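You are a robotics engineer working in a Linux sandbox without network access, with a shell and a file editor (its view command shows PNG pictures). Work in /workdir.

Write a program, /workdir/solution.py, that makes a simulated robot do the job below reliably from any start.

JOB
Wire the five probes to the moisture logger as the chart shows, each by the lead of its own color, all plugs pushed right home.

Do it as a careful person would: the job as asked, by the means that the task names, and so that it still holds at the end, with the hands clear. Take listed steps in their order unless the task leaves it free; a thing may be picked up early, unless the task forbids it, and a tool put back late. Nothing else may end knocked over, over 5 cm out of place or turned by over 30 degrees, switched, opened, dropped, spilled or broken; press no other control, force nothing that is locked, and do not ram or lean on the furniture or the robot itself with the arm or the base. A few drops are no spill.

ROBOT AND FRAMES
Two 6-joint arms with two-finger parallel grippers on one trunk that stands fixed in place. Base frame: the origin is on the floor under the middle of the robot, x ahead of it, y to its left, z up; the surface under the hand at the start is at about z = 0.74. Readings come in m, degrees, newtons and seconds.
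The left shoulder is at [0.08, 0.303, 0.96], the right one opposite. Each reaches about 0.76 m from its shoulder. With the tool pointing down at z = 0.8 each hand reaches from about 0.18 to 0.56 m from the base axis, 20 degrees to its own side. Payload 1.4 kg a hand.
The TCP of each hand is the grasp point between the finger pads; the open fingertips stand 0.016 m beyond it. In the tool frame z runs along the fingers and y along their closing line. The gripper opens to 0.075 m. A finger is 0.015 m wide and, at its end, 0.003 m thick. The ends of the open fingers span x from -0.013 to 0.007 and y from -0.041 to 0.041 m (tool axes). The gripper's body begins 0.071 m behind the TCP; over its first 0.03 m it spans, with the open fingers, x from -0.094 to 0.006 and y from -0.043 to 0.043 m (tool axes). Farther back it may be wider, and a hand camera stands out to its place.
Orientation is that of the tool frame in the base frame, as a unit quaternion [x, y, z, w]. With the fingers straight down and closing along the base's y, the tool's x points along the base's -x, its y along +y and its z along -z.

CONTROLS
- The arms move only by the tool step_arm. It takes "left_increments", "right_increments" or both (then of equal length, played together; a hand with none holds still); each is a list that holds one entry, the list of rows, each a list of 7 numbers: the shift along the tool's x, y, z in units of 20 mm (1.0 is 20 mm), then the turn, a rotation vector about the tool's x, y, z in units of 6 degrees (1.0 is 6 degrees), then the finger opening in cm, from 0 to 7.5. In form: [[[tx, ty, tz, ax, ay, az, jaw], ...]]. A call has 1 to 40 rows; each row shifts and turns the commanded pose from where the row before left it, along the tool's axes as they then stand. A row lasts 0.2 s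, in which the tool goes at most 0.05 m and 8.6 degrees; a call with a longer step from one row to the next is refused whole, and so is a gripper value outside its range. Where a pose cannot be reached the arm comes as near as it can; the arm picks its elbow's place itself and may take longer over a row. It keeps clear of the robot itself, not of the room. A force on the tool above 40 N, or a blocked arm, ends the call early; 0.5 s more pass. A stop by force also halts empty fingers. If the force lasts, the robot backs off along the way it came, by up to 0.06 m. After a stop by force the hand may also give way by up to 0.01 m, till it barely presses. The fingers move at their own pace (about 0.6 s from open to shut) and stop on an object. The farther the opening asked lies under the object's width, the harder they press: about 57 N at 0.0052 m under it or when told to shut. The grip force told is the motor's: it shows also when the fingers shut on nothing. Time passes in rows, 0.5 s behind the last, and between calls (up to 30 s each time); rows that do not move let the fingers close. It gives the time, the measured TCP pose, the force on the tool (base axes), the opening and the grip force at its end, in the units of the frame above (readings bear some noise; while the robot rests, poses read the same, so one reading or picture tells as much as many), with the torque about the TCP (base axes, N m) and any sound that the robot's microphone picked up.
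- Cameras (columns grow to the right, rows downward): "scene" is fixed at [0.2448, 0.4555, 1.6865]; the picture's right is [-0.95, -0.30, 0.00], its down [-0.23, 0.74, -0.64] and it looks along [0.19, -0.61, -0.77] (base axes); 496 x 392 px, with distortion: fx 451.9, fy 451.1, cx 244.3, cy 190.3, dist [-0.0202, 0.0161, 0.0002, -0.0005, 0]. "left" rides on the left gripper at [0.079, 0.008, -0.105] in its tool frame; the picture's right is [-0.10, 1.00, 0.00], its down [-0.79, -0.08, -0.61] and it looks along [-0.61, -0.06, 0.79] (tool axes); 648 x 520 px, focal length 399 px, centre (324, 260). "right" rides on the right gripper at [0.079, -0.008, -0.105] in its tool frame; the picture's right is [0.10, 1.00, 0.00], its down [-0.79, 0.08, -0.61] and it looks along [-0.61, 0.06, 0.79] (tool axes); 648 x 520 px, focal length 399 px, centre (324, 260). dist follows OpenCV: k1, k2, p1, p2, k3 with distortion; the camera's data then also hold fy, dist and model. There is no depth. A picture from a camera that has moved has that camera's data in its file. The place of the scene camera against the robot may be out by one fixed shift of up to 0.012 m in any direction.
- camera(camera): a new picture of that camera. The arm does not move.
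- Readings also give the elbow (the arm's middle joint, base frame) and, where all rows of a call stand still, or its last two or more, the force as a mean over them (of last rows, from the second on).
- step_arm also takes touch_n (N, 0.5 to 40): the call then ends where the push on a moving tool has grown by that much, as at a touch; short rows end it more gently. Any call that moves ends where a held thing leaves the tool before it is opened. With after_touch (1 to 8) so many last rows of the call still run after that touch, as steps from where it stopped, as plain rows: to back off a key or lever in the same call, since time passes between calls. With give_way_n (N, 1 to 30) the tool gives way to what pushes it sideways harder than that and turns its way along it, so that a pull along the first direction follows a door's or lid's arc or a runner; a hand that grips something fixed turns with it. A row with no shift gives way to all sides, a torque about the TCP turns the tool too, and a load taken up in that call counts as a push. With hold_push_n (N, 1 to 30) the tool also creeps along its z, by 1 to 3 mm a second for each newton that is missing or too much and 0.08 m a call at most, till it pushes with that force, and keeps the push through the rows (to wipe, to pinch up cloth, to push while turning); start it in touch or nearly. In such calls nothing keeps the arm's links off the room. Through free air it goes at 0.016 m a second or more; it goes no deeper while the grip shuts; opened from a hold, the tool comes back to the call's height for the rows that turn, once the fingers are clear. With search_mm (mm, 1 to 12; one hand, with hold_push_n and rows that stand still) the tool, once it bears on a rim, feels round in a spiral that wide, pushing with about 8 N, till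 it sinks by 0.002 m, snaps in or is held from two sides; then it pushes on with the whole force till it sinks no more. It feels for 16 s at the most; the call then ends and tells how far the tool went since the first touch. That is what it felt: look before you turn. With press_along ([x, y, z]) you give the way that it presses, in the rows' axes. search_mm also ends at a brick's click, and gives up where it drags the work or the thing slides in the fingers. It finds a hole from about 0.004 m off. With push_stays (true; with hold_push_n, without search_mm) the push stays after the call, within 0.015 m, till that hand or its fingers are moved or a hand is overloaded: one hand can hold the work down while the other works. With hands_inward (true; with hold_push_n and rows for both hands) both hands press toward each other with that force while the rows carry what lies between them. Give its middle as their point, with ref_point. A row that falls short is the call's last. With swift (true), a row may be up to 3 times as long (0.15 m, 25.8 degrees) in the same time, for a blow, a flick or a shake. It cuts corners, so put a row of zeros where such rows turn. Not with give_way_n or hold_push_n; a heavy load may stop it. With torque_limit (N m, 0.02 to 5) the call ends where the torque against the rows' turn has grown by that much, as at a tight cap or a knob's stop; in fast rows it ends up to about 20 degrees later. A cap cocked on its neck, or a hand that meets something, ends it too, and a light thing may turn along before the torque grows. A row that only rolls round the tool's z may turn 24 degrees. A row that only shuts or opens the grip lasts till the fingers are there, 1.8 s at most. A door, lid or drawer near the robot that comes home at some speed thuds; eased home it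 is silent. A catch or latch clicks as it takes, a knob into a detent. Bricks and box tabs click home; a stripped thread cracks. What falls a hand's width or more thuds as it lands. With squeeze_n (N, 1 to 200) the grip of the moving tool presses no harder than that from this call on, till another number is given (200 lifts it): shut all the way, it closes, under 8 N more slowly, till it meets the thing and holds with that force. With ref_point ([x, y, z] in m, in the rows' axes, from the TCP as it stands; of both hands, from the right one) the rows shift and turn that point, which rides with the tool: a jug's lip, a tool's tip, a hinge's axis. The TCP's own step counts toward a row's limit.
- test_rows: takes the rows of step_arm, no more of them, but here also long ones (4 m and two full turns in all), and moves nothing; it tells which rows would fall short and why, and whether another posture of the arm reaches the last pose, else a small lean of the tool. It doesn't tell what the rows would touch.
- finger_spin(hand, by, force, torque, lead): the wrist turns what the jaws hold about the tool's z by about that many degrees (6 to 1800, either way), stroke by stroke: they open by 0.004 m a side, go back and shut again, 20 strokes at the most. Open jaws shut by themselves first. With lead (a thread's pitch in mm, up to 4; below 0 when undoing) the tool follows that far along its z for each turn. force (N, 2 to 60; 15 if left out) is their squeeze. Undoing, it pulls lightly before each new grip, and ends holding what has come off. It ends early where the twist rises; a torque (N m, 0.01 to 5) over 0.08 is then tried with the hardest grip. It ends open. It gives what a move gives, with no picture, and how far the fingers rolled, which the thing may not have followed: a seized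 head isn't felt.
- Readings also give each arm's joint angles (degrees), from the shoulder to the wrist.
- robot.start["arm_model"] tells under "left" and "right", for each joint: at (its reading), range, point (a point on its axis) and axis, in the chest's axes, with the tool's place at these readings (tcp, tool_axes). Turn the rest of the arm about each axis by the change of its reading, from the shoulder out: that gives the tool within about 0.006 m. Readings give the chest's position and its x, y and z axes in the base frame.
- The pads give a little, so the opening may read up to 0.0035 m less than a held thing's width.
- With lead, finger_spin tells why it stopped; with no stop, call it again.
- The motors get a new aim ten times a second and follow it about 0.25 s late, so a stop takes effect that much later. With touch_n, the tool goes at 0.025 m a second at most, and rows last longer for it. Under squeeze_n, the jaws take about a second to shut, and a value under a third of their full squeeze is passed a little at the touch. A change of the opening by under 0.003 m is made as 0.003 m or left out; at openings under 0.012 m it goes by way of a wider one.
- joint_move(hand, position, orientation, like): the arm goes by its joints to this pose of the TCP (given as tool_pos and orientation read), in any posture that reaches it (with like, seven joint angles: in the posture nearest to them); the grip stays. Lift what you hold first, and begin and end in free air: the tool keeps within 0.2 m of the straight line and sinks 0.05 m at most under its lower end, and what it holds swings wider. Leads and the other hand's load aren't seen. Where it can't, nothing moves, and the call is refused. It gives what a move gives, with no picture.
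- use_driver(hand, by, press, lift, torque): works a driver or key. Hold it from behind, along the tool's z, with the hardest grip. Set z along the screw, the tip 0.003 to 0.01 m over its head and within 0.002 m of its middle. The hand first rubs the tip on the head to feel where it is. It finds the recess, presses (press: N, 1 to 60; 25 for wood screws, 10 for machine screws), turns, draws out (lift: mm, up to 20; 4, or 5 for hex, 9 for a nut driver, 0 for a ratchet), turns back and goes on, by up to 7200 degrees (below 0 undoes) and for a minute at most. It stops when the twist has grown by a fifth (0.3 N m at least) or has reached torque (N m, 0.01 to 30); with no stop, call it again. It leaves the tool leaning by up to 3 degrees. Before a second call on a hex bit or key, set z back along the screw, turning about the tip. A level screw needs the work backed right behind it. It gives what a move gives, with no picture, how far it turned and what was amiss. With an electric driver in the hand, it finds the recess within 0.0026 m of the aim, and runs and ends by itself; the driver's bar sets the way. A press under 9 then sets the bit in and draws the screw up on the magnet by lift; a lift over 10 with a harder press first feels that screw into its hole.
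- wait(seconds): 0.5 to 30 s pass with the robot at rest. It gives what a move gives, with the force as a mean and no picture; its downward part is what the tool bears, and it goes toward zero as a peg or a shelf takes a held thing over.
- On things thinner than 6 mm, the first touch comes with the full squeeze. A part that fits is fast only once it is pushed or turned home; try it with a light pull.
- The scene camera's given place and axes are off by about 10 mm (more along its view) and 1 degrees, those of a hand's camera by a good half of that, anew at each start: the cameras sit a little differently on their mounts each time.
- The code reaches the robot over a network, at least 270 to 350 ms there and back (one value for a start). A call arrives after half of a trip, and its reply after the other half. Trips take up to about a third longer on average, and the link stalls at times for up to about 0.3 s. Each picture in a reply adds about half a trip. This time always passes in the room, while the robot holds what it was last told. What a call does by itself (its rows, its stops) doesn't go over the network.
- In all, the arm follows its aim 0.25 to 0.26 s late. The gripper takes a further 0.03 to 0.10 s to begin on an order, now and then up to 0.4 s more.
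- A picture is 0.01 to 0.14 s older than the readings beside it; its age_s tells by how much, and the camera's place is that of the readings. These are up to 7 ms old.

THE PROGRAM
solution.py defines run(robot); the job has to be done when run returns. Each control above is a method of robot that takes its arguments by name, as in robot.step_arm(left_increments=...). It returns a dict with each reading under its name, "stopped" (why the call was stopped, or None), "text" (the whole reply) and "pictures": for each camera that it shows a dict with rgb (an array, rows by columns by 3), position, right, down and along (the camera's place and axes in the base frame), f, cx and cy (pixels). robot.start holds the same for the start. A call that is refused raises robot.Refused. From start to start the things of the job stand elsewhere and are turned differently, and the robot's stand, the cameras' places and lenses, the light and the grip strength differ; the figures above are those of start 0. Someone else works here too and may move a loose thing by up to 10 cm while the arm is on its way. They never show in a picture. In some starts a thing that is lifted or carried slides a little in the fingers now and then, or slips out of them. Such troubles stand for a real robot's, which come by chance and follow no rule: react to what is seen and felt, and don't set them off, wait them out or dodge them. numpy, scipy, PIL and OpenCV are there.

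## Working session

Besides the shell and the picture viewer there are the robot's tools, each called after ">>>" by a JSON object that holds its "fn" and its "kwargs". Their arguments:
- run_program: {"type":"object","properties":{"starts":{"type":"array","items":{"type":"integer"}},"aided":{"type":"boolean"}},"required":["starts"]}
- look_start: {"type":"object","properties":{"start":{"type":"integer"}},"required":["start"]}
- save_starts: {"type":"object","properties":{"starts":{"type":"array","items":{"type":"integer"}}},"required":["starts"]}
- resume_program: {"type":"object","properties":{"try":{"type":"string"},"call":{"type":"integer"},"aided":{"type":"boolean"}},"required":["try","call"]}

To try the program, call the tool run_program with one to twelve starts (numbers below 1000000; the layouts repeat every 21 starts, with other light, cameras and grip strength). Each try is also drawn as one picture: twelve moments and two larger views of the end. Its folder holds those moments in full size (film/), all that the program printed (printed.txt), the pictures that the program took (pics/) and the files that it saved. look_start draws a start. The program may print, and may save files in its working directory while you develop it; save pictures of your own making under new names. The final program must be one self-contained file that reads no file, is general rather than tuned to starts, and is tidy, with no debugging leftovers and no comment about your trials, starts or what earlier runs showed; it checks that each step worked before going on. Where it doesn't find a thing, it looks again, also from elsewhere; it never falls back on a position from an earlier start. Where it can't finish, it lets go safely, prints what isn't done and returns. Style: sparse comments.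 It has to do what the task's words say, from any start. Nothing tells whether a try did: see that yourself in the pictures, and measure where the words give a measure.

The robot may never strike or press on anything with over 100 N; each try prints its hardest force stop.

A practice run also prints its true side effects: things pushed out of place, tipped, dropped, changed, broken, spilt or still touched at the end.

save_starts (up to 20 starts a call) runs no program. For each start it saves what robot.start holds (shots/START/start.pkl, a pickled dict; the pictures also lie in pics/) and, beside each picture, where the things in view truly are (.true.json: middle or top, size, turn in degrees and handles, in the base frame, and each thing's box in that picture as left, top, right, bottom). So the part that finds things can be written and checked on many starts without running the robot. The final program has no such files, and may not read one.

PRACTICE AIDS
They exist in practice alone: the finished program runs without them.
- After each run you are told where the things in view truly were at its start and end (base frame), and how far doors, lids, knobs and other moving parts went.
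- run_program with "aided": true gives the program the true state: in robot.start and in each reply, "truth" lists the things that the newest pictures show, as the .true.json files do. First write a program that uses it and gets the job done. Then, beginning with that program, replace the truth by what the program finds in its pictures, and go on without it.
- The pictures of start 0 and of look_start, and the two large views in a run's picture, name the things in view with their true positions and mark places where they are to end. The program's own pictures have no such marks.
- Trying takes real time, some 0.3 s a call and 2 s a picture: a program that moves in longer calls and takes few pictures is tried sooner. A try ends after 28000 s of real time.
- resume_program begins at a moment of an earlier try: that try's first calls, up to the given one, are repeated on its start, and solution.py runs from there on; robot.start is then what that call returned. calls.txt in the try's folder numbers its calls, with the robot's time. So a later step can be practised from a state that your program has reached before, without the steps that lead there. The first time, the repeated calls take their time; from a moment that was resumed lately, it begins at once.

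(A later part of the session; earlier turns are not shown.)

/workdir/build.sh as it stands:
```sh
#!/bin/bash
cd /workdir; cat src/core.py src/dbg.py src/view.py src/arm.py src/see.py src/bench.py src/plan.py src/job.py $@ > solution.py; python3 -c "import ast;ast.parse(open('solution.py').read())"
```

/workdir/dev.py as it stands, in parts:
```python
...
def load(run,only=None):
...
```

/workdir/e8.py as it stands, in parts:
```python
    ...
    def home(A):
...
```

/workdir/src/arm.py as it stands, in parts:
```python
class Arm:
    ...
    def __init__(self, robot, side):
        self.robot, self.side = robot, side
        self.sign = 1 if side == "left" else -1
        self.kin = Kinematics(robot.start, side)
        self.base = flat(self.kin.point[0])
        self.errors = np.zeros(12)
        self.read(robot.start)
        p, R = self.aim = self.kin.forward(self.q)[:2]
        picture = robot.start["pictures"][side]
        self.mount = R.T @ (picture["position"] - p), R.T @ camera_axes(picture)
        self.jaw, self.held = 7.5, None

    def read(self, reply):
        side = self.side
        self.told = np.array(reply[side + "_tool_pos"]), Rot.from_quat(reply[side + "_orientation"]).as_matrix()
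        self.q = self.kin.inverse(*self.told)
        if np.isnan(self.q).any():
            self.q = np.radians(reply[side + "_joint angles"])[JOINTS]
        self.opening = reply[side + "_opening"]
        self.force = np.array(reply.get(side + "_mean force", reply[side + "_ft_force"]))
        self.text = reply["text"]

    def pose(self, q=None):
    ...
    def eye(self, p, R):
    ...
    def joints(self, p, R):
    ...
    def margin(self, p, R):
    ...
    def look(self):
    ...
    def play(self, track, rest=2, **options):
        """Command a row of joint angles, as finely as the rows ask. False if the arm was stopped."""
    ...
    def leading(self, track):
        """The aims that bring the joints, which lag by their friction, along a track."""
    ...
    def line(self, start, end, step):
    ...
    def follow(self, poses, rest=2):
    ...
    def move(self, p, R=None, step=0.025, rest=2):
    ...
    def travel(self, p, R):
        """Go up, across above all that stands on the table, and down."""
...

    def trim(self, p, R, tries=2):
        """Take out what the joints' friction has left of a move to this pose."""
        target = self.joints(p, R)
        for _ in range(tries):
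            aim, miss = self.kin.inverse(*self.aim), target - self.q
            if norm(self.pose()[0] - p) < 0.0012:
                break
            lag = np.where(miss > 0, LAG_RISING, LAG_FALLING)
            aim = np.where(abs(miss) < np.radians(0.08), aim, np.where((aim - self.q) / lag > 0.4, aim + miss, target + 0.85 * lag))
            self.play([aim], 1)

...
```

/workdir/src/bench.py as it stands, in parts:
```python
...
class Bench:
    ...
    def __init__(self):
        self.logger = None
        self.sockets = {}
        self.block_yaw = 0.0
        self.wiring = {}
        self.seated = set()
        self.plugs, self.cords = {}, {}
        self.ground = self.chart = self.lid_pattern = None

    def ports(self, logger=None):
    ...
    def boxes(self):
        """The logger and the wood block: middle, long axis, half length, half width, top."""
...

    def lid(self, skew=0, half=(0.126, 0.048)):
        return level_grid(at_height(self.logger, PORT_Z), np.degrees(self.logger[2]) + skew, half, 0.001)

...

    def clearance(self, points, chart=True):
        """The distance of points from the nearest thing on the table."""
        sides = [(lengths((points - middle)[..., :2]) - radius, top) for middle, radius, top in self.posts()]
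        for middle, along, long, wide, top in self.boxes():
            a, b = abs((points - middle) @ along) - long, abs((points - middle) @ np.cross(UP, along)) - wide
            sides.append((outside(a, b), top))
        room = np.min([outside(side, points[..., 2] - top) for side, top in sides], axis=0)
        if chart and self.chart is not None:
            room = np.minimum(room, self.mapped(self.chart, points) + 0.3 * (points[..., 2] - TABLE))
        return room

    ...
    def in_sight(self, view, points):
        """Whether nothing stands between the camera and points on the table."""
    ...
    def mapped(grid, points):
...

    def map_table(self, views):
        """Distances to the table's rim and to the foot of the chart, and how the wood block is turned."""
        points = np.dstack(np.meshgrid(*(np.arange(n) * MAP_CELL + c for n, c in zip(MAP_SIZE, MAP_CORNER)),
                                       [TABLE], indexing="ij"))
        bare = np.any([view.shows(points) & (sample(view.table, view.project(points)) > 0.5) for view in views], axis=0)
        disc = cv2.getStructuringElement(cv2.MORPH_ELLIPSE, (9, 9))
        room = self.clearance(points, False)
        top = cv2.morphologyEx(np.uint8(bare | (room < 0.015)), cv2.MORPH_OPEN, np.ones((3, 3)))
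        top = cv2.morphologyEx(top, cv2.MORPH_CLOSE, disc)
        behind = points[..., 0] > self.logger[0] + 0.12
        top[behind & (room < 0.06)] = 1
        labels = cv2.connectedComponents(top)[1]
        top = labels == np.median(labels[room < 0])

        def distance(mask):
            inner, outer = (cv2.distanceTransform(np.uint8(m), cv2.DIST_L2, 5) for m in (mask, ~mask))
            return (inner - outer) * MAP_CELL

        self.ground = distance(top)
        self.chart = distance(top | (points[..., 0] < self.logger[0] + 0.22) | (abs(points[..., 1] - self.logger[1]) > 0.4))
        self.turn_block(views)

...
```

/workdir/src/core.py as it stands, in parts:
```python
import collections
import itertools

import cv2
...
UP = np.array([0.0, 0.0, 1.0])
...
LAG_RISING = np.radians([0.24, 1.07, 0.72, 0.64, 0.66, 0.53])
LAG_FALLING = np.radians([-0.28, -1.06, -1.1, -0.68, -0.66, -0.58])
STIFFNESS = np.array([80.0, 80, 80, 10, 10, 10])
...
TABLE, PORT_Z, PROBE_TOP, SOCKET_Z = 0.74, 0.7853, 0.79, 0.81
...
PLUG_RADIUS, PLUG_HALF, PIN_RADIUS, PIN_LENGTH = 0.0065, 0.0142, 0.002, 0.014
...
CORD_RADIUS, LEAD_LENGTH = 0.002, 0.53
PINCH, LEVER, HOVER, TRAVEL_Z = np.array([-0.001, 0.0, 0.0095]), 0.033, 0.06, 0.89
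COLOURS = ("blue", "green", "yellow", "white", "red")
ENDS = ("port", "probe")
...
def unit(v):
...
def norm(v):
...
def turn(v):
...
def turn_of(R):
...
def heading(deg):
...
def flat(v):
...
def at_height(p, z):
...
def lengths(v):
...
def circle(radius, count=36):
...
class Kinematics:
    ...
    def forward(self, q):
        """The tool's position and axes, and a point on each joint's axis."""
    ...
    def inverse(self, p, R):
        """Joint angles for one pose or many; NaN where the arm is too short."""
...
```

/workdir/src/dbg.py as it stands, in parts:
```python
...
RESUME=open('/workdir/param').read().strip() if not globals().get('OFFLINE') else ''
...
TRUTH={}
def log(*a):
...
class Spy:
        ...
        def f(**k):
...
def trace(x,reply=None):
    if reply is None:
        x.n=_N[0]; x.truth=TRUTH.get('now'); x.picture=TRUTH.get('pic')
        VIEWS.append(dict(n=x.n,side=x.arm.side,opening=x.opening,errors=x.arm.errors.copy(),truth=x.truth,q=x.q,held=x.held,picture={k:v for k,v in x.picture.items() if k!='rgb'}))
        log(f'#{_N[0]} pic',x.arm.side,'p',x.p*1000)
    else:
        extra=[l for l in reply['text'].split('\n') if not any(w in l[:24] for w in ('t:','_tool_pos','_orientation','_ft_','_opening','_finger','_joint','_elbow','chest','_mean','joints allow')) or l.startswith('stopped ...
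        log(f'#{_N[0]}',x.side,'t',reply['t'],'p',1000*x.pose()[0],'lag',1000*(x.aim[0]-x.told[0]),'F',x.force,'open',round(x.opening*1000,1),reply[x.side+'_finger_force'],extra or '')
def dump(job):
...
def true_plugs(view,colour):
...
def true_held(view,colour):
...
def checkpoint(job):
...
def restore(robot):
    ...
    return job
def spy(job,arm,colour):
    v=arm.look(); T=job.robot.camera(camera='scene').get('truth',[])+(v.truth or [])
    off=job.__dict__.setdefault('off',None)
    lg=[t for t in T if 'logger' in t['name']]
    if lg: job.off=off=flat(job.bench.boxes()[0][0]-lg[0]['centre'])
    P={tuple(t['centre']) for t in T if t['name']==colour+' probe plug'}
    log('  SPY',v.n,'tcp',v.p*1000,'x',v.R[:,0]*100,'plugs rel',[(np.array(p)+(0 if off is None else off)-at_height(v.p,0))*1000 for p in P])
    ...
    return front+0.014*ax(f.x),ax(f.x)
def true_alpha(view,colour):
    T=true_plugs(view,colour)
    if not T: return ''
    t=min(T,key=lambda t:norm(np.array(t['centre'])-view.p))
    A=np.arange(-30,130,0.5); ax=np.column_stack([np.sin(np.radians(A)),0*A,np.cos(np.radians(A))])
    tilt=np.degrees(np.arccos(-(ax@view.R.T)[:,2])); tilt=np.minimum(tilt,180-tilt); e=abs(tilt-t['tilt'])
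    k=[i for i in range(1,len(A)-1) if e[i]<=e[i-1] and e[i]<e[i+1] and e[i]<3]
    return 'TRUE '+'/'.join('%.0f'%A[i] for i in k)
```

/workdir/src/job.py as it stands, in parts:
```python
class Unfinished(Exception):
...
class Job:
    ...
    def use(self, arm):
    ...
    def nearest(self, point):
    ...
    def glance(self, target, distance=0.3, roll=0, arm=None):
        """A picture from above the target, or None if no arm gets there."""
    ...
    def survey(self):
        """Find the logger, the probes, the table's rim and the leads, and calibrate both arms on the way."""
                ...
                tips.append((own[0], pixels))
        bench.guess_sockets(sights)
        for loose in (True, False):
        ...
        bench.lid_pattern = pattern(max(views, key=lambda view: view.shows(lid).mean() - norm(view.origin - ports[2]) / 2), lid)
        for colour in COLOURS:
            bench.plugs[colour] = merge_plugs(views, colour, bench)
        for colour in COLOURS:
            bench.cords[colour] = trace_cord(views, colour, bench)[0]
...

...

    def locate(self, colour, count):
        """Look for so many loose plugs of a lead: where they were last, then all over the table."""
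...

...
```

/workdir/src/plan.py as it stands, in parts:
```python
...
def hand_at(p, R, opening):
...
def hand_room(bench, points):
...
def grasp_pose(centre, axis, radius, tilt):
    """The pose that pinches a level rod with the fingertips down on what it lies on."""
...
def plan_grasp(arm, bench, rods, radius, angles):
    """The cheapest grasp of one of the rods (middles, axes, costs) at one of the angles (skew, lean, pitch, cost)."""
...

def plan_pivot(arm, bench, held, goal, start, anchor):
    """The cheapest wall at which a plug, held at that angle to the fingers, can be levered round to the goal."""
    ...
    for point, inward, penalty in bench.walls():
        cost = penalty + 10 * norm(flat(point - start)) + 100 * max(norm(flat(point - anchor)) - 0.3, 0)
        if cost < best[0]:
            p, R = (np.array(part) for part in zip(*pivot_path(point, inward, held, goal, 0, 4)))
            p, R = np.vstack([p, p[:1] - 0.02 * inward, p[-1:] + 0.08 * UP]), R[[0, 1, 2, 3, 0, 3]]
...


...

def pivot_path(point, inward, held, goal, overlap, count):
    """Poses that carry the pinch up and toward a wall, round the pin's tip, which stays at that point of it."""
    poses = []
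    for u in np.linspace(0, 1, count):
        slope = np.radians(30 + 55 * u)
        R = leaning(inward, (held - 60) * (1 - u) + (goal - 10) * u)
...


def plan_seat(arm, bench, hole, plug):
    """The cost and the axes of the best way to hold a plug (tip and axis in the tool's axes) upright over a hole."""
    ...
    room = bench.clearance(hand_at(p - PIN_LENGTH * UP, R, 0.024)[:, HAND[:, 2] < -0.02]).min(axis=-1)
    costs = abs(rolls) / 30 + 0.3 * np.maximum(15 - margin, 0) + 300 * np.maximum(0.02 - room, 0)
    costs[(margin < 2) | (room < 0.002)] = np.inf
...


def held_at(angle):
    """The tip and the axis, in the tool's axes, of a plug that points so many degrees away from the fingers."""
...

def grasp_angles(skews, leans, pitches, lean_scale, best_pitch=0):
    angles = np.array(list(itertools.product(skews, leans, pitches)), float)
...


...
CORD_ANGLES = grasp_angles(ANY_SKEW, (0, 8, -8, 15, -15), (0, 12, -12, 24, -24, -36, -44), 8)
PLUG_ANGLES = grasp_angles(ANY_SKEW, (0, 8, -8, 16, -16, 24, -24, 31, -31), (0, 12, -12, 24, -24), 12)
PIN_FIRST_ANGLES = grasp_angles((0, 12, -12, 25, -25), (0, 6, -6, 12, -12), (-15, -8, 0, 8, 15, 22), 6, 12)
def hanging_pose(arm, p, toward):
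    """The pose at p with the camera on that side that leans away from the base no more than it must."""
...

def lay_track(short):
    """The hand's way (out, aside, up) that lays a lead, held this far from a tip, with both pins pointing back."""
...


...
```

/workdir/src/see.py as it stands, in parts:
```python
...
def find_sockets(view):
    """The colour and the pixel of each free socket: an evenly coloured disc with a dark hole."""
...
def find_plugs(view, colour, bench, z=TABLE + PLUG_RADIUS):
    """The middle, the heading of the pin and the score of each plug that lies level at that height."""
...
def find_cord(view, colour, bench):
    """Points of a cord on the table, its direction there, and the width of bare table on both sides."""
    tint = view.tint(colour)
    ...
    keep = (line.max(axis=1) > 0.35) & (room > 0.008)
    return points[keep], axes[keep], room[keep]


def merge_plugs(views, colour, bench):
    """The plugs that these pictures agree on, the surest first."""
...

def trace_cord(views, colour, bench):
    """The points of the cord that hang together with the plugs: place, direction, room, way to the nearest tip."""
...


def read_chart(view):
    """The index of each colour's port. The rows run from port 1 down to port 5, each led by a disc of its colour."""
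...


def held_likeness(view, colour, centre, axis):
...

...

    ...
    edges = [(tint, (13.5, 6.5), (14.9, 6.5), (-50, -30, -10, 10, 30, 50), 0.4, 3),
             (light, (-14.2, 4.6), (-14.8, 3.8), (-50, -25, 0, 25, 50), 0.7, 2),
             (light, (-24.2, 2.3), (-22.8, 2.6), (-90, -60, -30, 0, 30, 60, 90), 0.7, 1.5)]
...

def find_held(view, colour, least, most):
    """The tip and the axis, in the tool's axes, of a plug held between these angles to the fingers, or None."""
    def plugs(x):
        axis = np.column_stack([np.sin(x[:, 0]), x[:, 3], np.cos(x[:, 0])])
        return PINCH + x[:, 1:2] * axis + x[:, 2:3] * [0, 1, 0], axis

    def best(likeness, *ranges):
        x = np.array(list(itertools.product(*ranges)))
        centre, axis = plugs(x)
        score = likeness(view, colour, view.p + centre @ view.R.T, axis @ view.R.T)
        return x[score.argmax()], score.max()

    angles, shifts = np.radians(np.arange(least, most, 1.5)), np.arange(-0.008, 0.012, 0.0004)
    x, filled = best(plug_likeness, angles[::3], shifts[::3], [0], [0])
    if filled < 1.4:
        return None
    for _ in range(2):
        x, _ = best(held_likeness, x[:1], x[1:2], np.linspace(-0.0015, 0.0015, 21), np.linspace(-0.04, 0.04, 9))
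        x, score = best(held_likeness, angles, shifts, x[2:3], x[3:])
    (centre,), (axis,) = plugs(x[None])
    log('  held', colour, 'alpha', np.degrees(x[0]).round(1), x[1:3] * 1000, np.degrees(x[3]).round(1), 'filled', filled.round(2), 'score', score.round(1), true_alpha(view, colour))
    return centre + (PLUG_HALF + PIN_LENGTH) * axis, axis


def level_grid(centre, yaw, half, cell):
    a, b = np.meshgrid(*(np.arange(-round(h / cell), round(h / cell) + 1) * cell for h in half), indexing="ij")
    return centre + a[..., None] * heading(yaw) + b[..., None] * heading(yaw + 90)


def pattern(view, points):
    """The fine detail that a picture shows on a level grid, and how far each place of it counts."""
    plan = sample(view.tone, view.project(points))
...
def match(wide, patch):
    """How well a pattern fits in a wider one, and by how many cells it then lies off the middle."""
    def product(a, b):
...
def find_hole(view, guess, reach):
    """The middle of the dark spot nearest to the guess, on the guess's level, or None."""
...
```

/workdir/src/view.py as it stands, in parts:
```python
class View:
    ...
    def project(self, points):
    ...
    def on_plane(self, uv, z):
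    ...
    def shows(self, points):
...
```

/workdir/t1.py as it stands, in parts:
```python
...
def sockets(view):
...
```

```bash
cd /workdir; mkdir -p old; cp -r src old/src_015; python - <<'E'
s=open('src/see.py').read()
s=s.replace("(light, (-14.2, 4.6), (-14.8, 3.8),","(light, (-13.8, 4.5), (-14.8, 3.6),")
old=s[s.index("def find_held("):s.index("def level_grid(")]
new='''def find_held(view, colour, least, most):
    """The tip and the axis, in the tool's axes, of a plug held between these angles to the fingers, or None."""
    def plugs(x):
        axis = np.column_stack([np.sin(x[:, 0]), 0 * x[:, 0], np.cos(x[:, 0])])
        return PINCH + x[:, 1:2] * axis + x[:, 2:] * [0, 1, 0], axis

    def best(likeness, *ranges):
        x = np.array(list(itertools.product(*ranges)))
        centre, axis = plugs(x)
        score = likeness(view, colour, view.p + centre @ view.R.T, axis @ view.R.T)
        return x[score > score.max() - 0.02].mean(axis=0), score.max()

    angles, shifts = np.radians(np.arange(least, most + 1)), np.arange(-0.009, 0.012, 0.0003)
    x, filled = best(plug_likeness, angles[::4], shifts[::3], [0])
    score = 0
    if filled < 1.4:
        log('  not held', filled, true_alpha(view, colour))
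        return None
    for _ in range(2 * (least < 55)):
        x, _ = best(held_likeness, x[:1], x[1:2], np.linspace(-0.0015, 0.0015, 21))
        x, score = best(held_likeness, angles, shifts, x[2:])
    (centre,), (axis,) = plugs(x[None])
    log('  held', view.n, colour, 'alpha', np.degrees(x[0]).round(1), x[1:3] * 1000, 'filled', filled.round(2), 'score', np.round(score, 1), true_alpha(view, colour))
    return centre + (PLUG_HALF + PIN_LENGTH) * axis, axis


def angle_of(plug):
    return np.degrees(np.arctan2(plug[1][0], plug[1][2]))


'''
s=s.replace(old,new)
old=s[s.index("def trace_cord("):s.index("def read_chart(")]
new='''def trace_cord(bench, colour):
    """The points of the cord that hang together with its loose plugs, and the way from each to the nearest tip."""
    plugs, cord = bench.plugs[colour], bench.cords[colour]
    for centre, axis in itertools.chain(*bench.plugs.values()):
        cord = cord[lengths(cord[:, :3] - centre - 0.003 * axis) > 0.03]
    if not plugs:
        return cord[:0], np.zeros(0)
    nodes = np.vstack([centre - 0.024 * axis for centre, axis in plugs] + [cord[:, :3]])
    gaps = lengths(nodes[:, None] - nodes)
    way = dijkstra(np.where(gaps < 0.025, gaps, 0), indices=range(len(plugs)), min_only=True)[len(plugs):]
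    return cord[way < 0.45], way[way < 0.45] + 0.052


'''
s=s.replace(old,new)
s=s.replace('''"""Points of a cord on the table, its direction there, and the width of bare table on both sides."""''','''"""Rows of: a point of a cord on the table, its direction there, and the width of bare table on both sides."""''')
s=s.replace("    return points[keep], axes[keep], room[keep]\n","    return np.column_stack([points, axes, room])[keep]\n")
open('src/see.py','w').write(s)

s=open('src/arm.py').read()
s=s[:s.index("    def trim(")]+'''    def inch(self, step, rest=2):
        """Turn joints by small angles against their friction; the others get an aim that leaves them where they are."""
        lag = np.where(step > 0, LAG_RISING, LAG_FALLING)
        lead = (self.kin.inverse(*self.aim) - self.q) / lag
        lead = lag * np.where(lead > 0.4, np.minimum(lead, 2), 0.9)
        return self.play([self.q + np.where(abs(step) > 0.001, step + lead, (LAG_RISING + LAG_FALLING) / 2)], rest)

    def tip(self):
        p, R = self.pose()
        return p + R @ self.held[0]

    def jacobian(self):
        p, R, points = self.kin.forward(self.q)
        axes = np.array([turn_of(self.kin.forward(self.q + 1e-3 * step)[1] @ R.T) for step in np.eye(6)]) / 1e-3
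        return np.cross(axes, p + R @ self.held[0] - points).T

    def rise(self, height):
        """Move the held tip up or down by the shoulder alone, along an arc that friction cannot bend."""
        z = self.tip()[2]
        self.inch(np.eye(6)[1] * height / self.jacobian()[2, 1])
        return self.tip()[2] - z

    def steer(self, target):
        """Move the held tip by the wrist alone onto the shoulder's arc through the target."""
        for _ in range(4):
            step, jacobian = np.zeros(6), self.jacobian()
            step[3:5] = np.linalg.solve(jacobian[:, [1, 3, 4]], target - self.tip())[1:]
            if norm(jacobian @ step) < 0.0004:
                break
            self.inch(np.clip(step, -0.04, 0.04))

    def press(self, force, rows=1, q=None):
        """Aim the joints so far beyond where they stand that the held tip bears with this force."""
        spring = force @ self.jacobian() / STIFFNESS
        q = self.q if q is None else q
        aim = q + spring + np.clip(2 * spring + 10 * (q - self.q), LAG_FALLING, LAG_RISING)
        return self.play(np.linspace(self.kin.inverse(*self.aim), aim, rows + 1)[1:], 1)

    def grip(self, jaw, rest=1, **options):
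        self.jaw = jaw
        return self.play([], rest, **options)

    def holds(self, radius):
        return abs(self.opening - 2 * radius + 0.001) < 0.0022
'''
s=s.replace('''        self.text = reply["text"]\n''','''        self.snapped = self.snapped or "snap" in reply["text"]\n''').replace("        self.errors = np.zeros(12)\n","        self.errors, self.snapped = np.zeros(12), False\n")
s=s.replace('''        self.force = np.array(reply.get(side + "_mean force", reply[side + "_ft_force"]))\n''','')
open('src/arm.py','w').write(s)
s=open('src/dbg.py').read()
s=s.replace("'F',x.force,","'F',np.array(reply[x.side+'_ft_force']),")
s=s[:s.index('def spy(')]+s[s.index('def true_alpha('):]
s+='''def true_all(view,colour,job):
    T=view.truth or []
    lg=[t for t in T if 'logger' in t['name']]
    if lg and view.arm is job.nearest(job.bench.ports()[2]): TRUTH['off']=flat(job.bench.boxes()[0][0]-lg[0]['centre'])
    return 'TRUE '+' '.join(str((np.array(t['centre'])+TRUTH.get('off',0))*1000)+str(t['tilt']) for t in true_plugs(view,colour))
'''
open('src/dbg.py','w').write(s)

s=open('src/bench.py').read()
s=s.replace("        self.plugs, self.cords = {}, {}\n","        self.plugs = {colour: [] for colour in COLOURS}\n        self.cords = {colour: np.zeros((0, 7)) for colour in COLOURS}\n")
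s=s.replace('''    def clearance(self''','''    def anchor(self, colour):
        """The top of the one plug of this lead that is in, or None."""
        return next((self.hole(*key) + 0.04 * UP for key in self.seated if key[0] == colour), None)

    def clearance(self''')
s=s.replace('''    def map_table(self''','''    def footing(self, points):
        """How much free table there is round these points."""
        return np.minimum(self.clearance(points), self.mapped(self.ground, points))

    def note(self, view):
        """Bring the cords and the places of the probes and the logger up to date with a picture."""
        for colour, uv in find_sockets(view):
            socket = view.on_plane(uv, SOCKET_Z)
            if (colour, "probe") not in self.seated and norm(socket - view.origin) < 0.4:
                if colour not in self.sockets or 0.01 < norm(socket - self.sockets[colour]) < 0.13:
                    log('  SOCKET MOVED', view.n, colour, socket * 1000)
                    self.sockets[colour] = socket
        self.track_logger(view)
        for colour, cord in self.cords.items():
            cord = np.vstack([find_cord(view, colour, self), cord[~self.shown(view, cord[:, :3])]])
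            self.cords[colour] = cord[np.unique(np.rint(cord[:, :3] / 0.005), axis=0, return_index=True)[1]]

    def shown(self, view, points):
        return view.shows(points) & self.in_sight(view, points) & (lengths(points - view.origin) < 0.42)

    def track_logger(self, view):
        """Find the lid's print in a picture and follow the logger if it has moved. False if it is not found."""
        def fit(skew, reach):
            return (*match(pattern(view, self.lid(skew, reach)), self.lid_pattern), skew)

        if view.shows(self.lid()).mean() < 0.2 or norm(view.origin - self.ports()[2]) > 0.45:
            return False
        score, shift, skew = fit(0, 0.008)
        log('  lid', view.n, round(float(score), 2), shift, 'share', view.shows(self.lid()).mean().round(2))
        if score < 0.5:
            score, shift, skew = max((fit(skew, 0.11) for skew in range(-30, 31, 3)), key=lambda f: f[0] - abs(f[2]) / 300)
            log('  lid wide', round(float(score), 2), shift, skew)
        if score > 0.5 and (skew or norm(shift) > 6):
            yaw = self.logger[2] + np.radians(skew)
            self.logger = np.r_[self.logger[:2] + (turn(UP * yaw) @ np.r_[shift, 0])[:2] / 1000, yaw]
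            log('  LOGGER MOVED', self.logger * 1000)
        return score > 0.5

    def map_table(self''')
s=s.replace('''    def lid(self, skew=0, half=(0.126, 0.048)):
        return level_grid(at_height(self.logger, PORT_Z), np.degrees(self.logger[2]) + skew, half, 0.001)''','''    def lid(self, skew=0, margin=0):
        half = 0.126 + margin, 0.048 + margin
        return level_grid(at_height(self.logger, PORT_Z), np.degrees(self.logger[2]) + skew, half, 0.001)''')
open('src/bench.py','w').write(s)

s=open('src/plan.py').read()
s=s.replace("cost = penalty + 10 * norm(flat(point - start)) + 100 * max(norm(flat(point - anchor)) - 0.3, 0)","cost = penalty + 10 * norm(flat(point - start)) + tug(point)").replace("def plan_pivot(arm, bench, held, goal, start, anchor):","def plan_pivot(arm, bench, held, goal, start, tug):")
s=s.replace("pivot_path(point, inward, held, goal, 0, 4)","pivot_path(point, inward, held, goal, 0, np.linspace(0, 1, 4))")
s=s.replace("def pivot_path(point, inward, held, goal, overlap, count):","def pivot_path(point, inward, held, goal, overlap, stages):").replace("    for u in np.linspace(0, 1, count):\n        slope","    for u in stages:\n        slope")
s=s.replace("def plan_seat(arm, bench, hole, plug):","def plan_seat(arm, bench, hole, plug, trail):")
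s=s.replace("    costs = abs(rolls) / 30 + 0.3","    costs = abs(rolls) / 60 + 2 * (1 + R[:, :, 0] @ trail) + 0.3")
s=s[:s.index("def lay_track(")]+'''def spots(bench, colour, length):
    """Places beside the logger for plugs to lie pin first: cost, the foremost tip and the way out; the best first."""
    middle, along = bench.boxes()[0][:2]
    port, probe = (bench.hole(colour, end) for end in ENDS)
    others = np.vstack([cord[:, :3] for c, cord in bench.cords.items() if c != colour])
    others = np.vstack([others] + [centre for c, plugs in bench.plugs.items() if c != colour for centre, _ in plugs])
    found = []
    for sign, gap, shift, skew in itertools.product((-1, 1), (0.05, 0.08, 0.12, 0.17), np.linspace(-0.06, 0.06, 9),
                                                    (-24, -12, 0, 12, 24)):
        out = turn(UP * np.radians(skew)) @ along * sign
        tip = middle + sign * (0.12 + gap) * along + shift * np.cross(UP, along) + TABLE * UP
        bed = tip + np.outer(np.linspace(0.015, length, 5), out)
        tail = bed[-1] + np.outer([0.05, 0.1, 0.15], out)
        cost = 300 * max(0.065 - bench.footing(bed).min(), 0) + 100 * max(0.03 - bench.footing(tail).min(), 0)
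        cost += 150 * (0.04 - lengths(bed[:, None] - others).min(initial=0.04))
        found.append((cost + abs(skew) / 20 + 30 * norm(flat(tip - port)) + 20 * norm(flat(tip - probe)), tip, out))
    return sorted(found, key=lambda spot: spot[0])


def plan_lay(arm, bench, colour, short, long, side):
    """The cost and the hand's poses for laying out a lead that hangs in two strands, the short one on that side."""
    anchor = bench.anchor(colour)
    for cost, tip, out in spots(bench, colour, long - short + 0.05):
        toward = np.cross(UP, out) * -np.sign(np.cross(UP, out)[0])
        step = 0.015 * side * toward
        corners = [tip - step + (long + 0.13) * UP, tip - step - 0.02 * out + (long + 0.01) * UP,
                   tip + step + (long - short) * out + short * UP, tip + step + (long + 0.005) * out + 0.02 * UP]
        if anchor is None or lengths(corners - anchor).max() < LEAD_LENGTH - short - 0.08:
            poses = [hanging_pose(arm, p, toward) for p in corners]
            if min(arm.margin(*pose) for pose in poses) > 3 and hand_room(bench, hand_at(*poses[-1], 0.02)) > 0.003:
                return cost, poses
    return np.inf, None


def plan_place(arm, bench, colour, plug):
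    """The cost and the pose for putting a held plug down beside the logger, and the way out from there."""
    anchor = bench.anchor(colour)
    for cost, tip, out in spots(bench, colour, 0.05):
        p, R = hanging_pose(arm, tip + LEVER * out + 0.02 * UP, -out * np.sign(plug[1][0]))
        ends = np.array([plug[0], plug[0] - 0.014 * plug[1], plug[0] - 0.045 * plug[1], [0, 0, 0.016]]) @ R[2]
        p[2] = TABLE - np.min(ends - [0, 0.005, 0.005, 0.001])
        if anchor is None or norm(p - anchor) < 0.36:
            if arm.margin(np.array([p, p + 0.1 * UP + 0.05 * out]), R).min() > 2 and hand_room(bench, hand_at(p, R, 0.024)) > 0.004:
                return cost, (p, R), out
    return np.inf, None, None
'''
open('src/plan.py','w').write(s)

s=open('src/job.py').read()
s=s.replace('''        for colour in COLOURS:
            bench.cords[colour] = trace_cord(views, colour, bench)[0]
''','''        for view in views:
            bench.note(view)
''')
s=s[:s.index("    def locate(")]+'''    def inspect(self, target):
        view = self.glance(target)
        if view is not None:
            self.bench.note(view)
        return view

    def locate(self, colour, count):
        """Look for so many loose plugs of a lead: where they and their cord were last, then all over the table."""
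        bench, views, plugs = self.bench, [], []
        known = [centre for centre, _ in bench.plugs[colour]] + list(trace_cord(bench, colour)[0][::8, :3])
        middle = at_height(bench.ports()[2], TABLE)
        places = [middle + [x, y, 0] for x in (0, 0.27) for y in np.arange(-0.5, 0.51, 0.25)]
        places.sort(key=lambda place: norm(place - (known[0] if known else middle)))
        for k, target in enumerate(known + places):
            if k >= len(known) and len(plugs) >= count:
                break
            if k >= len(known) or not any(bench.shown(view, target + circle(0.02, 8)).mean() > 0.7 for view in views):
                views += filter(None, [self.inspect(target)])
                plugs = merge_plugs(views, colour, bench)[:count]
        bench.plugs[colour] = plugs
        log('located', colour, *[str(c * 1000) + str(a[:2] * 100) for c, a in plugs], len(views), 'views', true_all(views[0], colour, self))

    def tug(self, colour, other, place):
        """The cost of what bringing one plug to that place does to the other, which is in or lies on the table."""
        anchor = self.bench.anchor(colour)
        if anchor is not None:
            return 200 * max(norm(flat(place - anchor)) - 0.3, 0)
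        centre, axis = other
        way = flat(place - centre)
        facing = unit(way) @ axis
        pull = norm(way) - 0.25 + 0.06 * facing
        if pull <= 0:
            return 0
        path = centre + np.outer(np.linspace(0, pull, 6), unit(way))
        room = self.bench.footing(path) - 0.02 - np.linspace(0, 0.25 * pull, 6)
        return (180 + 130 * facing) * pull + 600 * max(-room.min(), 0)

    def plan_plugging(self, colour, end):
        """The best way to pick up a loose plug of this lead and to stand it up for its hole."""
        bench, best = self.bench, (np.inf, None, None)
        hole, plugs = bench.hole(colour, end), bench.plugs[colour]
        if bench.anchor(colour) is None and len(plugs) < 2:
            return best
        for k, (centre, axis) in enumerate(plugs):
            tug = functools.partial(self.tug, colour, plugs[k - 1])
            trail = unit(flat(plugs[k - 1][0] - hole)) if end == "port" else heading(0)
            for arm in self.arms:
                seat, goal = min((plan_seat(arm, bench, hole, held_at(angle), trail)[0] + (angle - 22) / 3, angle)
                                 for angle in (22, 28, 34, 40))
                grasp = plan_grasp(arm, bench, (centre[None], axis[None], np.zeros(1)), PLUG_RADIUS, PIN_FIRST_ANGLES)
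                cost = seat + grasp.cost + tug(hole) * (end == "port")
                log('  option', arm.side, centre * 1000, 'seat', round(seat, 1), goal, 'grasp', round(grasp.cost, 1), 'tug', round(tug(hole), 1)) if np.isfinite(cost) else 0
                if cost < best[0]:
                    pivot = plan_pivot(arm, bench, angle_of(gripped(grasp)), goal, centre, tug)[0]
                    if cost + pivot < best[0]:
                        best = cost + pivot - seat, grasp, (goal, tug, trail)
        return best

    def grasp(self, grasp, colour, squeeze):
        """Come down on a plug or a cord, looking at it twice, and shut the fingers. False if it is not in them."""
        arm, centre, axis = self.use(grasp.arm), grasp.centre, grasp.axis
        arm.jaw = 100 * grasp.opening
        log('grasp', arm.side, grasp.radius, centre * 1000, 'cost', round(grasp.cost, 1), Rot.from_matrix(grasp.tilt).as_euler('ZXY', degrees=True), grasp.opening)
        for gap, go in ((HOVER, arm.travel), (0.024, arm.move)):
            p, R = grasp_pose(centre, axis, grasp.radius, grasp.tilt)
            go(p - gap * R[:, 2], R)
            view = arm.look()
            if grasp.radius == PLUG_RADIUS:
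                seen = [plug[:2] for plug in find_plugs(view, colour, self.bench) if plug[1] @ axis > 0.7]
            else:
                seen = [(rod[:3], rod[3:6] * np.sign(rod[3:6] @ axis)) for rod in find_cord(view, colour, self.bench)]
            seen = sorted((rod for rod in seen if norm(rod[0] - centre) < 0.02), key=lambda rod: norm(rod[0] - centre))
            log('  seen', view.n, *[((r[0] - centre) * 1000, r[1][:2] * 100) for r in seen[:1]])
            if seen:
                centre, axis = seen[0][0], unit(sum(rod[1] for rod in seen[:3]))
            elif gap == HOVER and view.shows(centre + np.outer([-0.022, 0, 0.022], axis)).all():
                return False
        p, R = grasp_pose(centre, axis, grasp.radius, grasp.tilt)
        p = p - 0.002 * axis * (grasp.radius == PLUG_RADIUS)
        arm.move(p - 0.014 * R[:, 2], R, rest=1)
        if norm(np.cross(arm.pose()[0] - p, R[:, 2])) > 0.002:
            arm.inch(arm.joints(p - 0.012 * R[:, 2], R) - arm.q)
        arm.move(p - 0.004 * UP, R, 0.006)
        log('  off', R.T @ (arm.pose()[0] - p) * 1000)
        if arm.pose()[0][2] < p[2] - 0.002:
            arm.move(p - 0.01 * UP, R, 0.006, 1)
        arm.inch(np.zeros(6), 0)
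        arm.grip(0, squeeze_n=squeeze)
        arm.grip(0, 2)
        if arm.holds(grasp.radius):
            arm.move(p - HOVER * R[:, 2], R, 0.015)
        log('  holds', arm.holds(grasp.radius), arm.opening)
        return arm.holds(grasp.radius)

    def let_go(self, arm):
        arm.held = None
        arm.grip(2.4)
        p, R = arm.pose()
        arm.move(p + 0.05 * UP, R, 0.012, 0)

    def put_down(self, arm, colour, plug):
        """Lay the plug that the arm may still hold beside the logger."""
        cost, pose, out = plan_place(arm, self.bench, colour, plug)
        log('put down', round(cost, 1), pose and pose[0] * 1000)
        if pose and arm.holds(PLUG_RADIUS):
            p, R = pose
            if arm.travel(p + 0.05 * out + 0.06 * UP, R) and arm.move(p + 0.02 * UP, R, rest=0):
                arm.move(p, R, 0.008)
            self.bench.plugs[colour].insert(0, (at_height(p, TABLE), -out))
        self.let_go(arm)

    def plan_carry(self, colour):
        """The cheapest grasp for moving a lead, and for a grasp of its cord the poses that lay it out."""
        bench, options = self.bench, [(np.inf, None, None)]
        cord, way = trace_cord(bench, colour)
        some = np.unique(np.rint(cord[:, :3] / 0.015), axis=0, return_index=True)[1]
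        loose = bench.anchor(colour) is None
        costs = 60 * abs(way - (0.22 if loose else 0.13)) + 300 * np.maximum(0.02 - cord[:, 6], 0)
        for arm in self.arms:
            for centre, axis in bench.plugs[colour]:
                grasp = plan_grasp(arm, bench, (centre[None], axis[None], np.zeros(1)), PLUG_RADIUS, PLUG_ANGLES)
                if grasp.arm:
                    options.append((grasp.cost + 30 * loose + plan_place(arm, bench, colour, gripped(grasp))[0], grasp, None))
            grasp = plan_grasp(arm, bench, (cord[some, :3], cord[some, 3:6], costs[some]), CORD_RADIUS, CORD_ANGLES)
            if grasp.arm:
                short = min(way[some][grasp.which] + 0.005, LEAD_LENGTH / 2)
                near = lengths(cord[:, :3] - grasp.centre) < 0.025
                side = -np.sign(grasp.tilt[0, 0] * (cord[near, :3] - grasp.centre) @ grasp.axis @ (way[near] - way[near].mean()))
                cost, poses = plan_lay(arm, bench, colour, short, LEAD_LENGTH - short if loose else short, side * loose)
                options.append((grasp.cost + cost + 6 * (not loose), grasp, poses))
                log('  by cord', arm.side, round(grasp.cost, 1), round(cost, 1), round(short, 2), side)
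        log('  carry options', [round(float(option[0]), 1) for option in options[1:]])
        return min(options, key=lambda option: option[0])

    def carry(self, colour):
        """Bring a lead's loose plugs to where they are easy to pick up."""
        bench = self.bench
        self.inspect(spots(bench, colour, 0.1)[0][1])
        cost, grasp, poses = self.plan_carry(colour)
        if cost == np.inf:
            return
        arm = grasp.arm
        if not self.grasp(grasp, colour, 20):
            self.let_go(arm)
        elif poses is None:
            bench.plugs[colour] = [plug for plug in bench.plugs[colour] if norm(plug[0] - grasp.centre) > 0.005]
            self.put_down(arm, colour, gripped(grasp))
        else:
            self.lay_out(arm, colour, poses)

    def lay_out(self, arm, colour, poses):
        """Lift the held cord till its plugs hang clear, lay it out, and let go once they are seen on the table."""
        bench = self.bench
        count = 2 if bench.anchor(colour) is None else 1
        p, R = arm.pose()
        outward, side = unit(flat(p) - arm.base), turn(np.cross(-UP, R[:, 2])).T @ R[:, 0]
        lifts = [hanging_pose(arm, at_height(p, poses[0][0][2]) - back * outward, side) for back in np.arange(0, 0.3, 0.02)]
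        lifted = max(lifts, key=lambda pose: min(arm.margin(*pose), 3))
        held = arm.follow(arm.line((p, R), lifted, 0.02))
        held = held and arm.play(arm.leading(np.linspace(arm.q, arm.joints(*poses[0]), 25)), 6)
        log('  hanging', arm.pose()[0] * 1000, true_all(arm.look(), colour, self))
        for inward in (0, 0.025, 0.05):
            way = [(p + [inward, 0, 0], R) for p, R in poses]
            way = arm.line(way[0], way[1], 0.02) + arm.line(way[1], way[2], 0.015) + arm.line(way[2], way[3], 0.015)
            low = next(k for k, (p, _) in enumerate(way) if p[2] < TABLE + 0.14)
            if not (held and arm.follow(way[:low + 1])):
                break
            view = arm.look()
            bench.plugs[colour] = [plug[:2] for plug in find_plugs(view, colour, bench)[:count]]
            log('  laid', view.n, 'aim', way[0][0] * 1000, *[c * 1000 for c, a in bench.plugs[colour]], true_all(view, colour, self))
            if len(bench.plugs[colour]) == count or inward == 0.05:
                arm.follow(way[low + 1:])
                break
            held = arm.follow(way[low::-1], 6)
        self.let_go(arm)
        bench.cords[colour] = bench.cords[colour][:0]

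    def stand_up(self, arm, colour, held, goal, tug):
        """Lever the loosely held plug against a wall until it points nearly along the fingers."""
        plug = find_held(arm.look(), colour, held, held)
        wall = plan_pivot(arm, self.bench, held, goal, arm.pose()[0], tug)[1]
        if plug is None or wall is None:
            return False
        log('wall', wall[0] * 1000, wall[1][:2] * 100)
        path = functools.partial(pivot_path, *wall, held, goal)
        (p, R), stage = path(0, [0])[0], 0
        overlap = 0.012 - (norm(plug[0] - PINCH) + 0.002 - LEVER) / 2
        if not (arm.travel(p - 0.02 * wall[1] + 0.05 * UP, R) and arm.move(p - 0.015 * wall[1], R, rest=0)):
            return False
        while plug is not None and angle_of(plug) > goal + 4 and stage < 1.3:
            step = np.clip((angle_of(plug) - goal) / 80, 0.05, 0.2) if stage else 0.6
            arm.follow(path(overlap, np.linspace(stage, stage + step, int(step / 0.07) + 2)))
            stage += step
            log('  stage', round(stage, 2))
            plug = find_held(arm.look(), colour, -10, 62)
        p, R = arm.pose()
        arm.move(p - 0.02 * wall[1], R, 0.01, 0)
        arm.move(p - 0.04 * wall[1] + 0.05 * UP, R)
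        arm.grip(0, 2, squeeze_n=200)
        arm.held = find_held(arm.look(), colour, -10, 62)
        return arm.held is not None and 3 < angle_of(arm.held) < 48

    def sight_hole(self, arm, colour, end, trail):
        """Hold the plug upright over its hole. Gives the hole's place and the pattern round it, or None."""
        bench = self.bench
        for attempt in range(4):
            hole = bench.hole(colour, end)
            cost, R = plan_seat(arm, bench, hole, arm.held, turn(UP * (0, 0, 1.2, -1.2)[attempt]) @ trail)
            if cost == np.inf or not arm.travel(hole + 0.022 * UP - R @ arm.held[0], R):
                return None
            view = arm.look()
            bench.note(view)
            seen = find_hole(view, hole, 0.012) if norm(bench.hole(colour, end) - hole) < 0.008 else None
            log('  hole', view.n, None if seen is None else (seen - hole) * 1000, 'seat', round(cost, 1), true_held(view, colour))
            if seen is not None:
                return seen, pattern(view, level_grid(seen, 0, (0.018, 0.018), 0.0003))
            arm.move(hole + 0.12 * UP - R @ arm.held[0], R)
            bench.note(arm.look())
        return None

    def insert(self, arm, colour, end, trail):
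        """Set the pin down, see how far off the hole it is and set it down again, till it sinks in; then push it home."""
        sighted = self.sight_hole(arm, colour, end, trail)
        if sighted is None:
            return False
        hole, patch = sighted
        R = arm.pose()[1]
        away = unit(flat(hole - arm.eye(*arm.pose())[0]))
        aside = np.cross(UP, away)

        def offset():
            view = arm.look()
            score, shift = match(pattern(view, level_grid(hole, 0, (0.028, 0.028), 0.0003)), patch)
            miss = view.on_plane(view.project(arm.tip()), hole[2]) - hole - 0.0003 * np.r_[shift, 0]
            log('  offset', view.n, np.array([miss @ away, miss @ aside]) * 1000, 'score', round(float(score), 2), 'shift', shift * 0.3, 'tip', (arm.tip() - hole) * 1000, true_held(view, colour))
            return miss

        arc = arm.jacobian()[:, 1]
        arm.move(hole + 0.007 * arc / arc[2] - R @ arm.held[0], R, 0.008)
        arm.snapped, target, near = False, hole, 0
        for _ in range(14):
            if not arm.holds(PLUG_RADIUS):
                return False
            arm.steer(target)
            drop = arm.tip()[2] - target[2] + 0.003
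            for _ in range(4):
                if arm.rise(-drop) > 0.0015 - drop:
                    break
                drop = 0.004
            miss = offset()
            if abs(miss @ aside) < 0.0025 and miss @ away < 0.003:
                if 0.0006 < norm(miss) < 0.0025:
                    arm.press(-4 * UP - 2 * unit(miss))
                arm.press(-12 * UP, 3)
                pressed = offset()
                if arm.snapped or pressed @ away < min(miss @ away - 0.001, -0.004):
                    return self.push_home(arm, hole, away)
                arm.press(-UP, 2)
                miss = offset()
                near += norm(miss) < 0.0012
            bias = 0.0004 * min(near, 4) * turn(UP * 2.4 * near) @ away
            target = arm.tip() - miss + bias
            arm.rise(0.005)
        return False

    def push_home(self, arm, hole, away):
        """Push ever harder, rocking the plug if it sticks, until it snaps in."""
        p, R = arm.pose()
        pivot, aside = hole - 0.004 * UP, np.cross(UP, away)
        rocks = [(0, 0)] * 4 + [(3, 0), (-3, 0), (0, 3), (0, -3), (6, 0), (-6, 0), (0, 0), (0, 0), (0, 0)]
        for force, (a, b) in zip((16, 19, 22, 25) + (24,) * 6 + (28, 32, 36), rocks):
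            if arm.snapped or not arm.holds(PLUG_RADIUS):
                break
            tilt = turn(np.radians(a) * aside + np.radians(b) * away)
            arm.press(-force * UP, 2, arm.joints(pivot + tilt @ (p - pivot), tilt @ R) if a or b else None)
            if not a and not b:
                p, R = arm.pose()
            log('  push', force, a, b, arm.snapped)
        arm.press(0 * UP, 2)
        log('  pushed', true_held(arm.look(), colour))
        return arm.snapped

    def plug_in(self, colour, end, grasp, goal, tug, trail):
        arm, bench, plug = grasp.arm, self.bench, gripped(grasp)
        if not self.grasp(grasp, colour, 5):
            return self.let_go(arm)
        bench.plugs[colour] = [other for other in bench.plugs[colour] if norm(other[0] - grasp.centre) > 0.005]
        if self.stand_up(arm, colour, angle_of(plug), goal, tug) and self.insert(arm, colour, end, trail):
            bench.seated.add((colour, end))
            log('SEATED', colour, end)
            return self.let_go(arm)
        log('FAILED', colour, end)
        p, R = arm.pose()
        arm.move(p + 0.03 * UP, R, 0.006, 0)
        self.put_down(arm, colour, arm.held or plug)

    def wire(self, colour):
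        bench, moves = self.bench, 0
        for _ in range(10):
            ends = [end for end in ENDS if (colour, end) not in bench.seated]
            if not ends:
                return
            checkpoint(self)
            self.locate(colour, len(ends))
            cost, grasp, plan = self.plan_plugging(colour, ends[0])
            log('plan', colour, ends[0], round(cost, 1))
            if cost < 12 + 6 * moves:
                self.plug_in(colour, ends[0], grasp, *plan)
                moves = 0
            else:
                self.carry(colour)
                moves += 1
        raise Unfinished(f"the {colour} lead is not plugged in")


def run(robot):
    job = Job(Spy(robot)) if not RESUME else restore(robot)
    try:
        if not job.bench.wiring:
            job.survey()
        for colour in ("yellow", "blue", "green", "red", "white"):
            job.wire(colour)
    except Unfinished as reason:
        print("Not finished:", reason)
    finally:
        dump(job)
'''
open('src/job.py','w').write(s)
s=open('src/plan.py').read()
s=s.replace('''def grasp_angles(''','''def gripped(grasp):
    return held_at(np.sign(grasp.tilt[0, 0]) * np.degrees(np.arccos(grasp.tilt[0, 2])))


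def grasp_angles(''')
open('src/plan.py','w').write(s)
s=open('src/core.py').read()
open('src/core.py','w').write(s.replace("import collections\n","import collections\nimport functools\n"))
E
./build.sh; cat > t14.py <<'E'
from dev import *
import dev,builtins
dev._LOG=sys.stdout
job,V=load('015_start'+sys.argv[1]); b=job.bench; b.seated=set(); V=[v for v in V if v.n<44]
b.cords={c:np.zeros((0,7)) for c in COLOURS}
t=time.time()
for v in V: b.note(v)
print('note',time.time()-t)
for c in COLOURS: b.plugs[c]=merge_plugs(V,c,b)
for c in COLOURS:
    t=time.time(); print(c,job.plan_plugging(c,'port')[0]); r=job.plan_carry(c); print(r[1] and (r[1].arm.side,r[1].radius), r[2] and [p*1000 for p,R in r[2]],round(time.time()-t,1))
E
python t14.py 0
```

```text
  lid 16 0.66 [-2.3  0.8] share 0.26
  lid 22 0.82 [0.8 0.2] share 0.88
  lid 24 0.74 [-1.3 -0.5] share 0.48
  lid 28 0.84 [0.6 1.1] share 1.0
  lid 31 0.81 [-0.   0.2] share 0.8
  lid 33 0.77 [ 0.8 -0.9] share 0.82
  lid 35 0.59 [-1.6  0. ] share 0.4
  lid 39 0.75 [-1.1 -0.3] share 0.48
  lid 41 0.85 [1.6 0.1] share 0.72
  lid 43 0.84 [-0.3  0.3] share 0.8
note 4.145848751068115
  option right [ 339.6 -446.2  746.5] seat 1.7 22 grasp 0.2 tug 56.6
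  option right [ 386.6 -437.9  746.5] seat 1.9 22 grasp 0.2 tug 59.8
blue 57.503658007404496
  by cord right 0.3 8.7 0.23 1.0
  carry options [36.2, 36.2, 9.0]
('right', 0.002) [array([ 368.4,  -98.5, 1169.5]), array([ 368.6, -118.5, 1049.5]), array([337.6, -29.9, 970.5]), array([334.9, 205.6, 760. ])] 1.2
  option right [ 603.9 -171.3  746.5] seat 0.1 22 grasp 3.8 tug 9.0
green 16.437514625341322
  by cord right 1.4 10.8 0.22 -1.0
  carry options [39.8, 42.8, 12.2]
('right', 0.002) [array([ 338.4,  -98.8, 1180.9]), array([ 338.6, -118.8, 1060.9]), array([367.3,  -6.6, 959.1]), array([364.8, 217.4, 760. ])] 1.1
  option left [368.1  41.2 746.5] seat 11.0 40 grasp 0.2 tug 0.1
  option right [368.1  41.2 746.5] seat 1.5 22 grasp 4.7 tug 0.1
  option left [319.9  37.7 746.5] seat 10.9 40 grasp 0.2 tug 0
  option right [319.9  37.7 746.5] seat 1.3 22 grasp 2.9 tug 0
yellow 4.865139669214061
  by cord left 3.2 15.5 0.18 1.0
  by cord right 2.4 13.4 0.2 -1.0
  carry options [43.8, 43.8, 18.7, 40.6, 40.6, 15.8]
('right', 0.002) [array([ 342.3, -438.8, 1200. ]), array([ 342. , -418.8, 1080. ]), array([ 373.7, -568.5,  940. ]), array([ 376.1, -773.5,  760. ])] 2.4
white inf
  by cord left 4.5 19.1 0.21 1.0
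  by cord right 6.8 13.0 0.23 -1.0
  carry options [51.4, 51.4, 23.6, 49.5, 45.1, 19.8]
('right', 0.002) [array([ 342.3, -438.8, 1166.1]), array([ 342. , -418.8, 1046.1]), array([ 373. , -500.6,  973.9]), array([ 375.7, -739.5,  760. ])] 2.5
red inf
  by cord right 8.7 15.0 0.17 1.0
  carry options [43.8, 23.7]
('right', 0.002) [array([ 372.3, -438.5, 1225.3]), array([ 372. , -418.5, 1105.3]), array([ 344.3, -619.5,  914.7]), array([ 346.4, -799.1,  760. ])] 0.7
```

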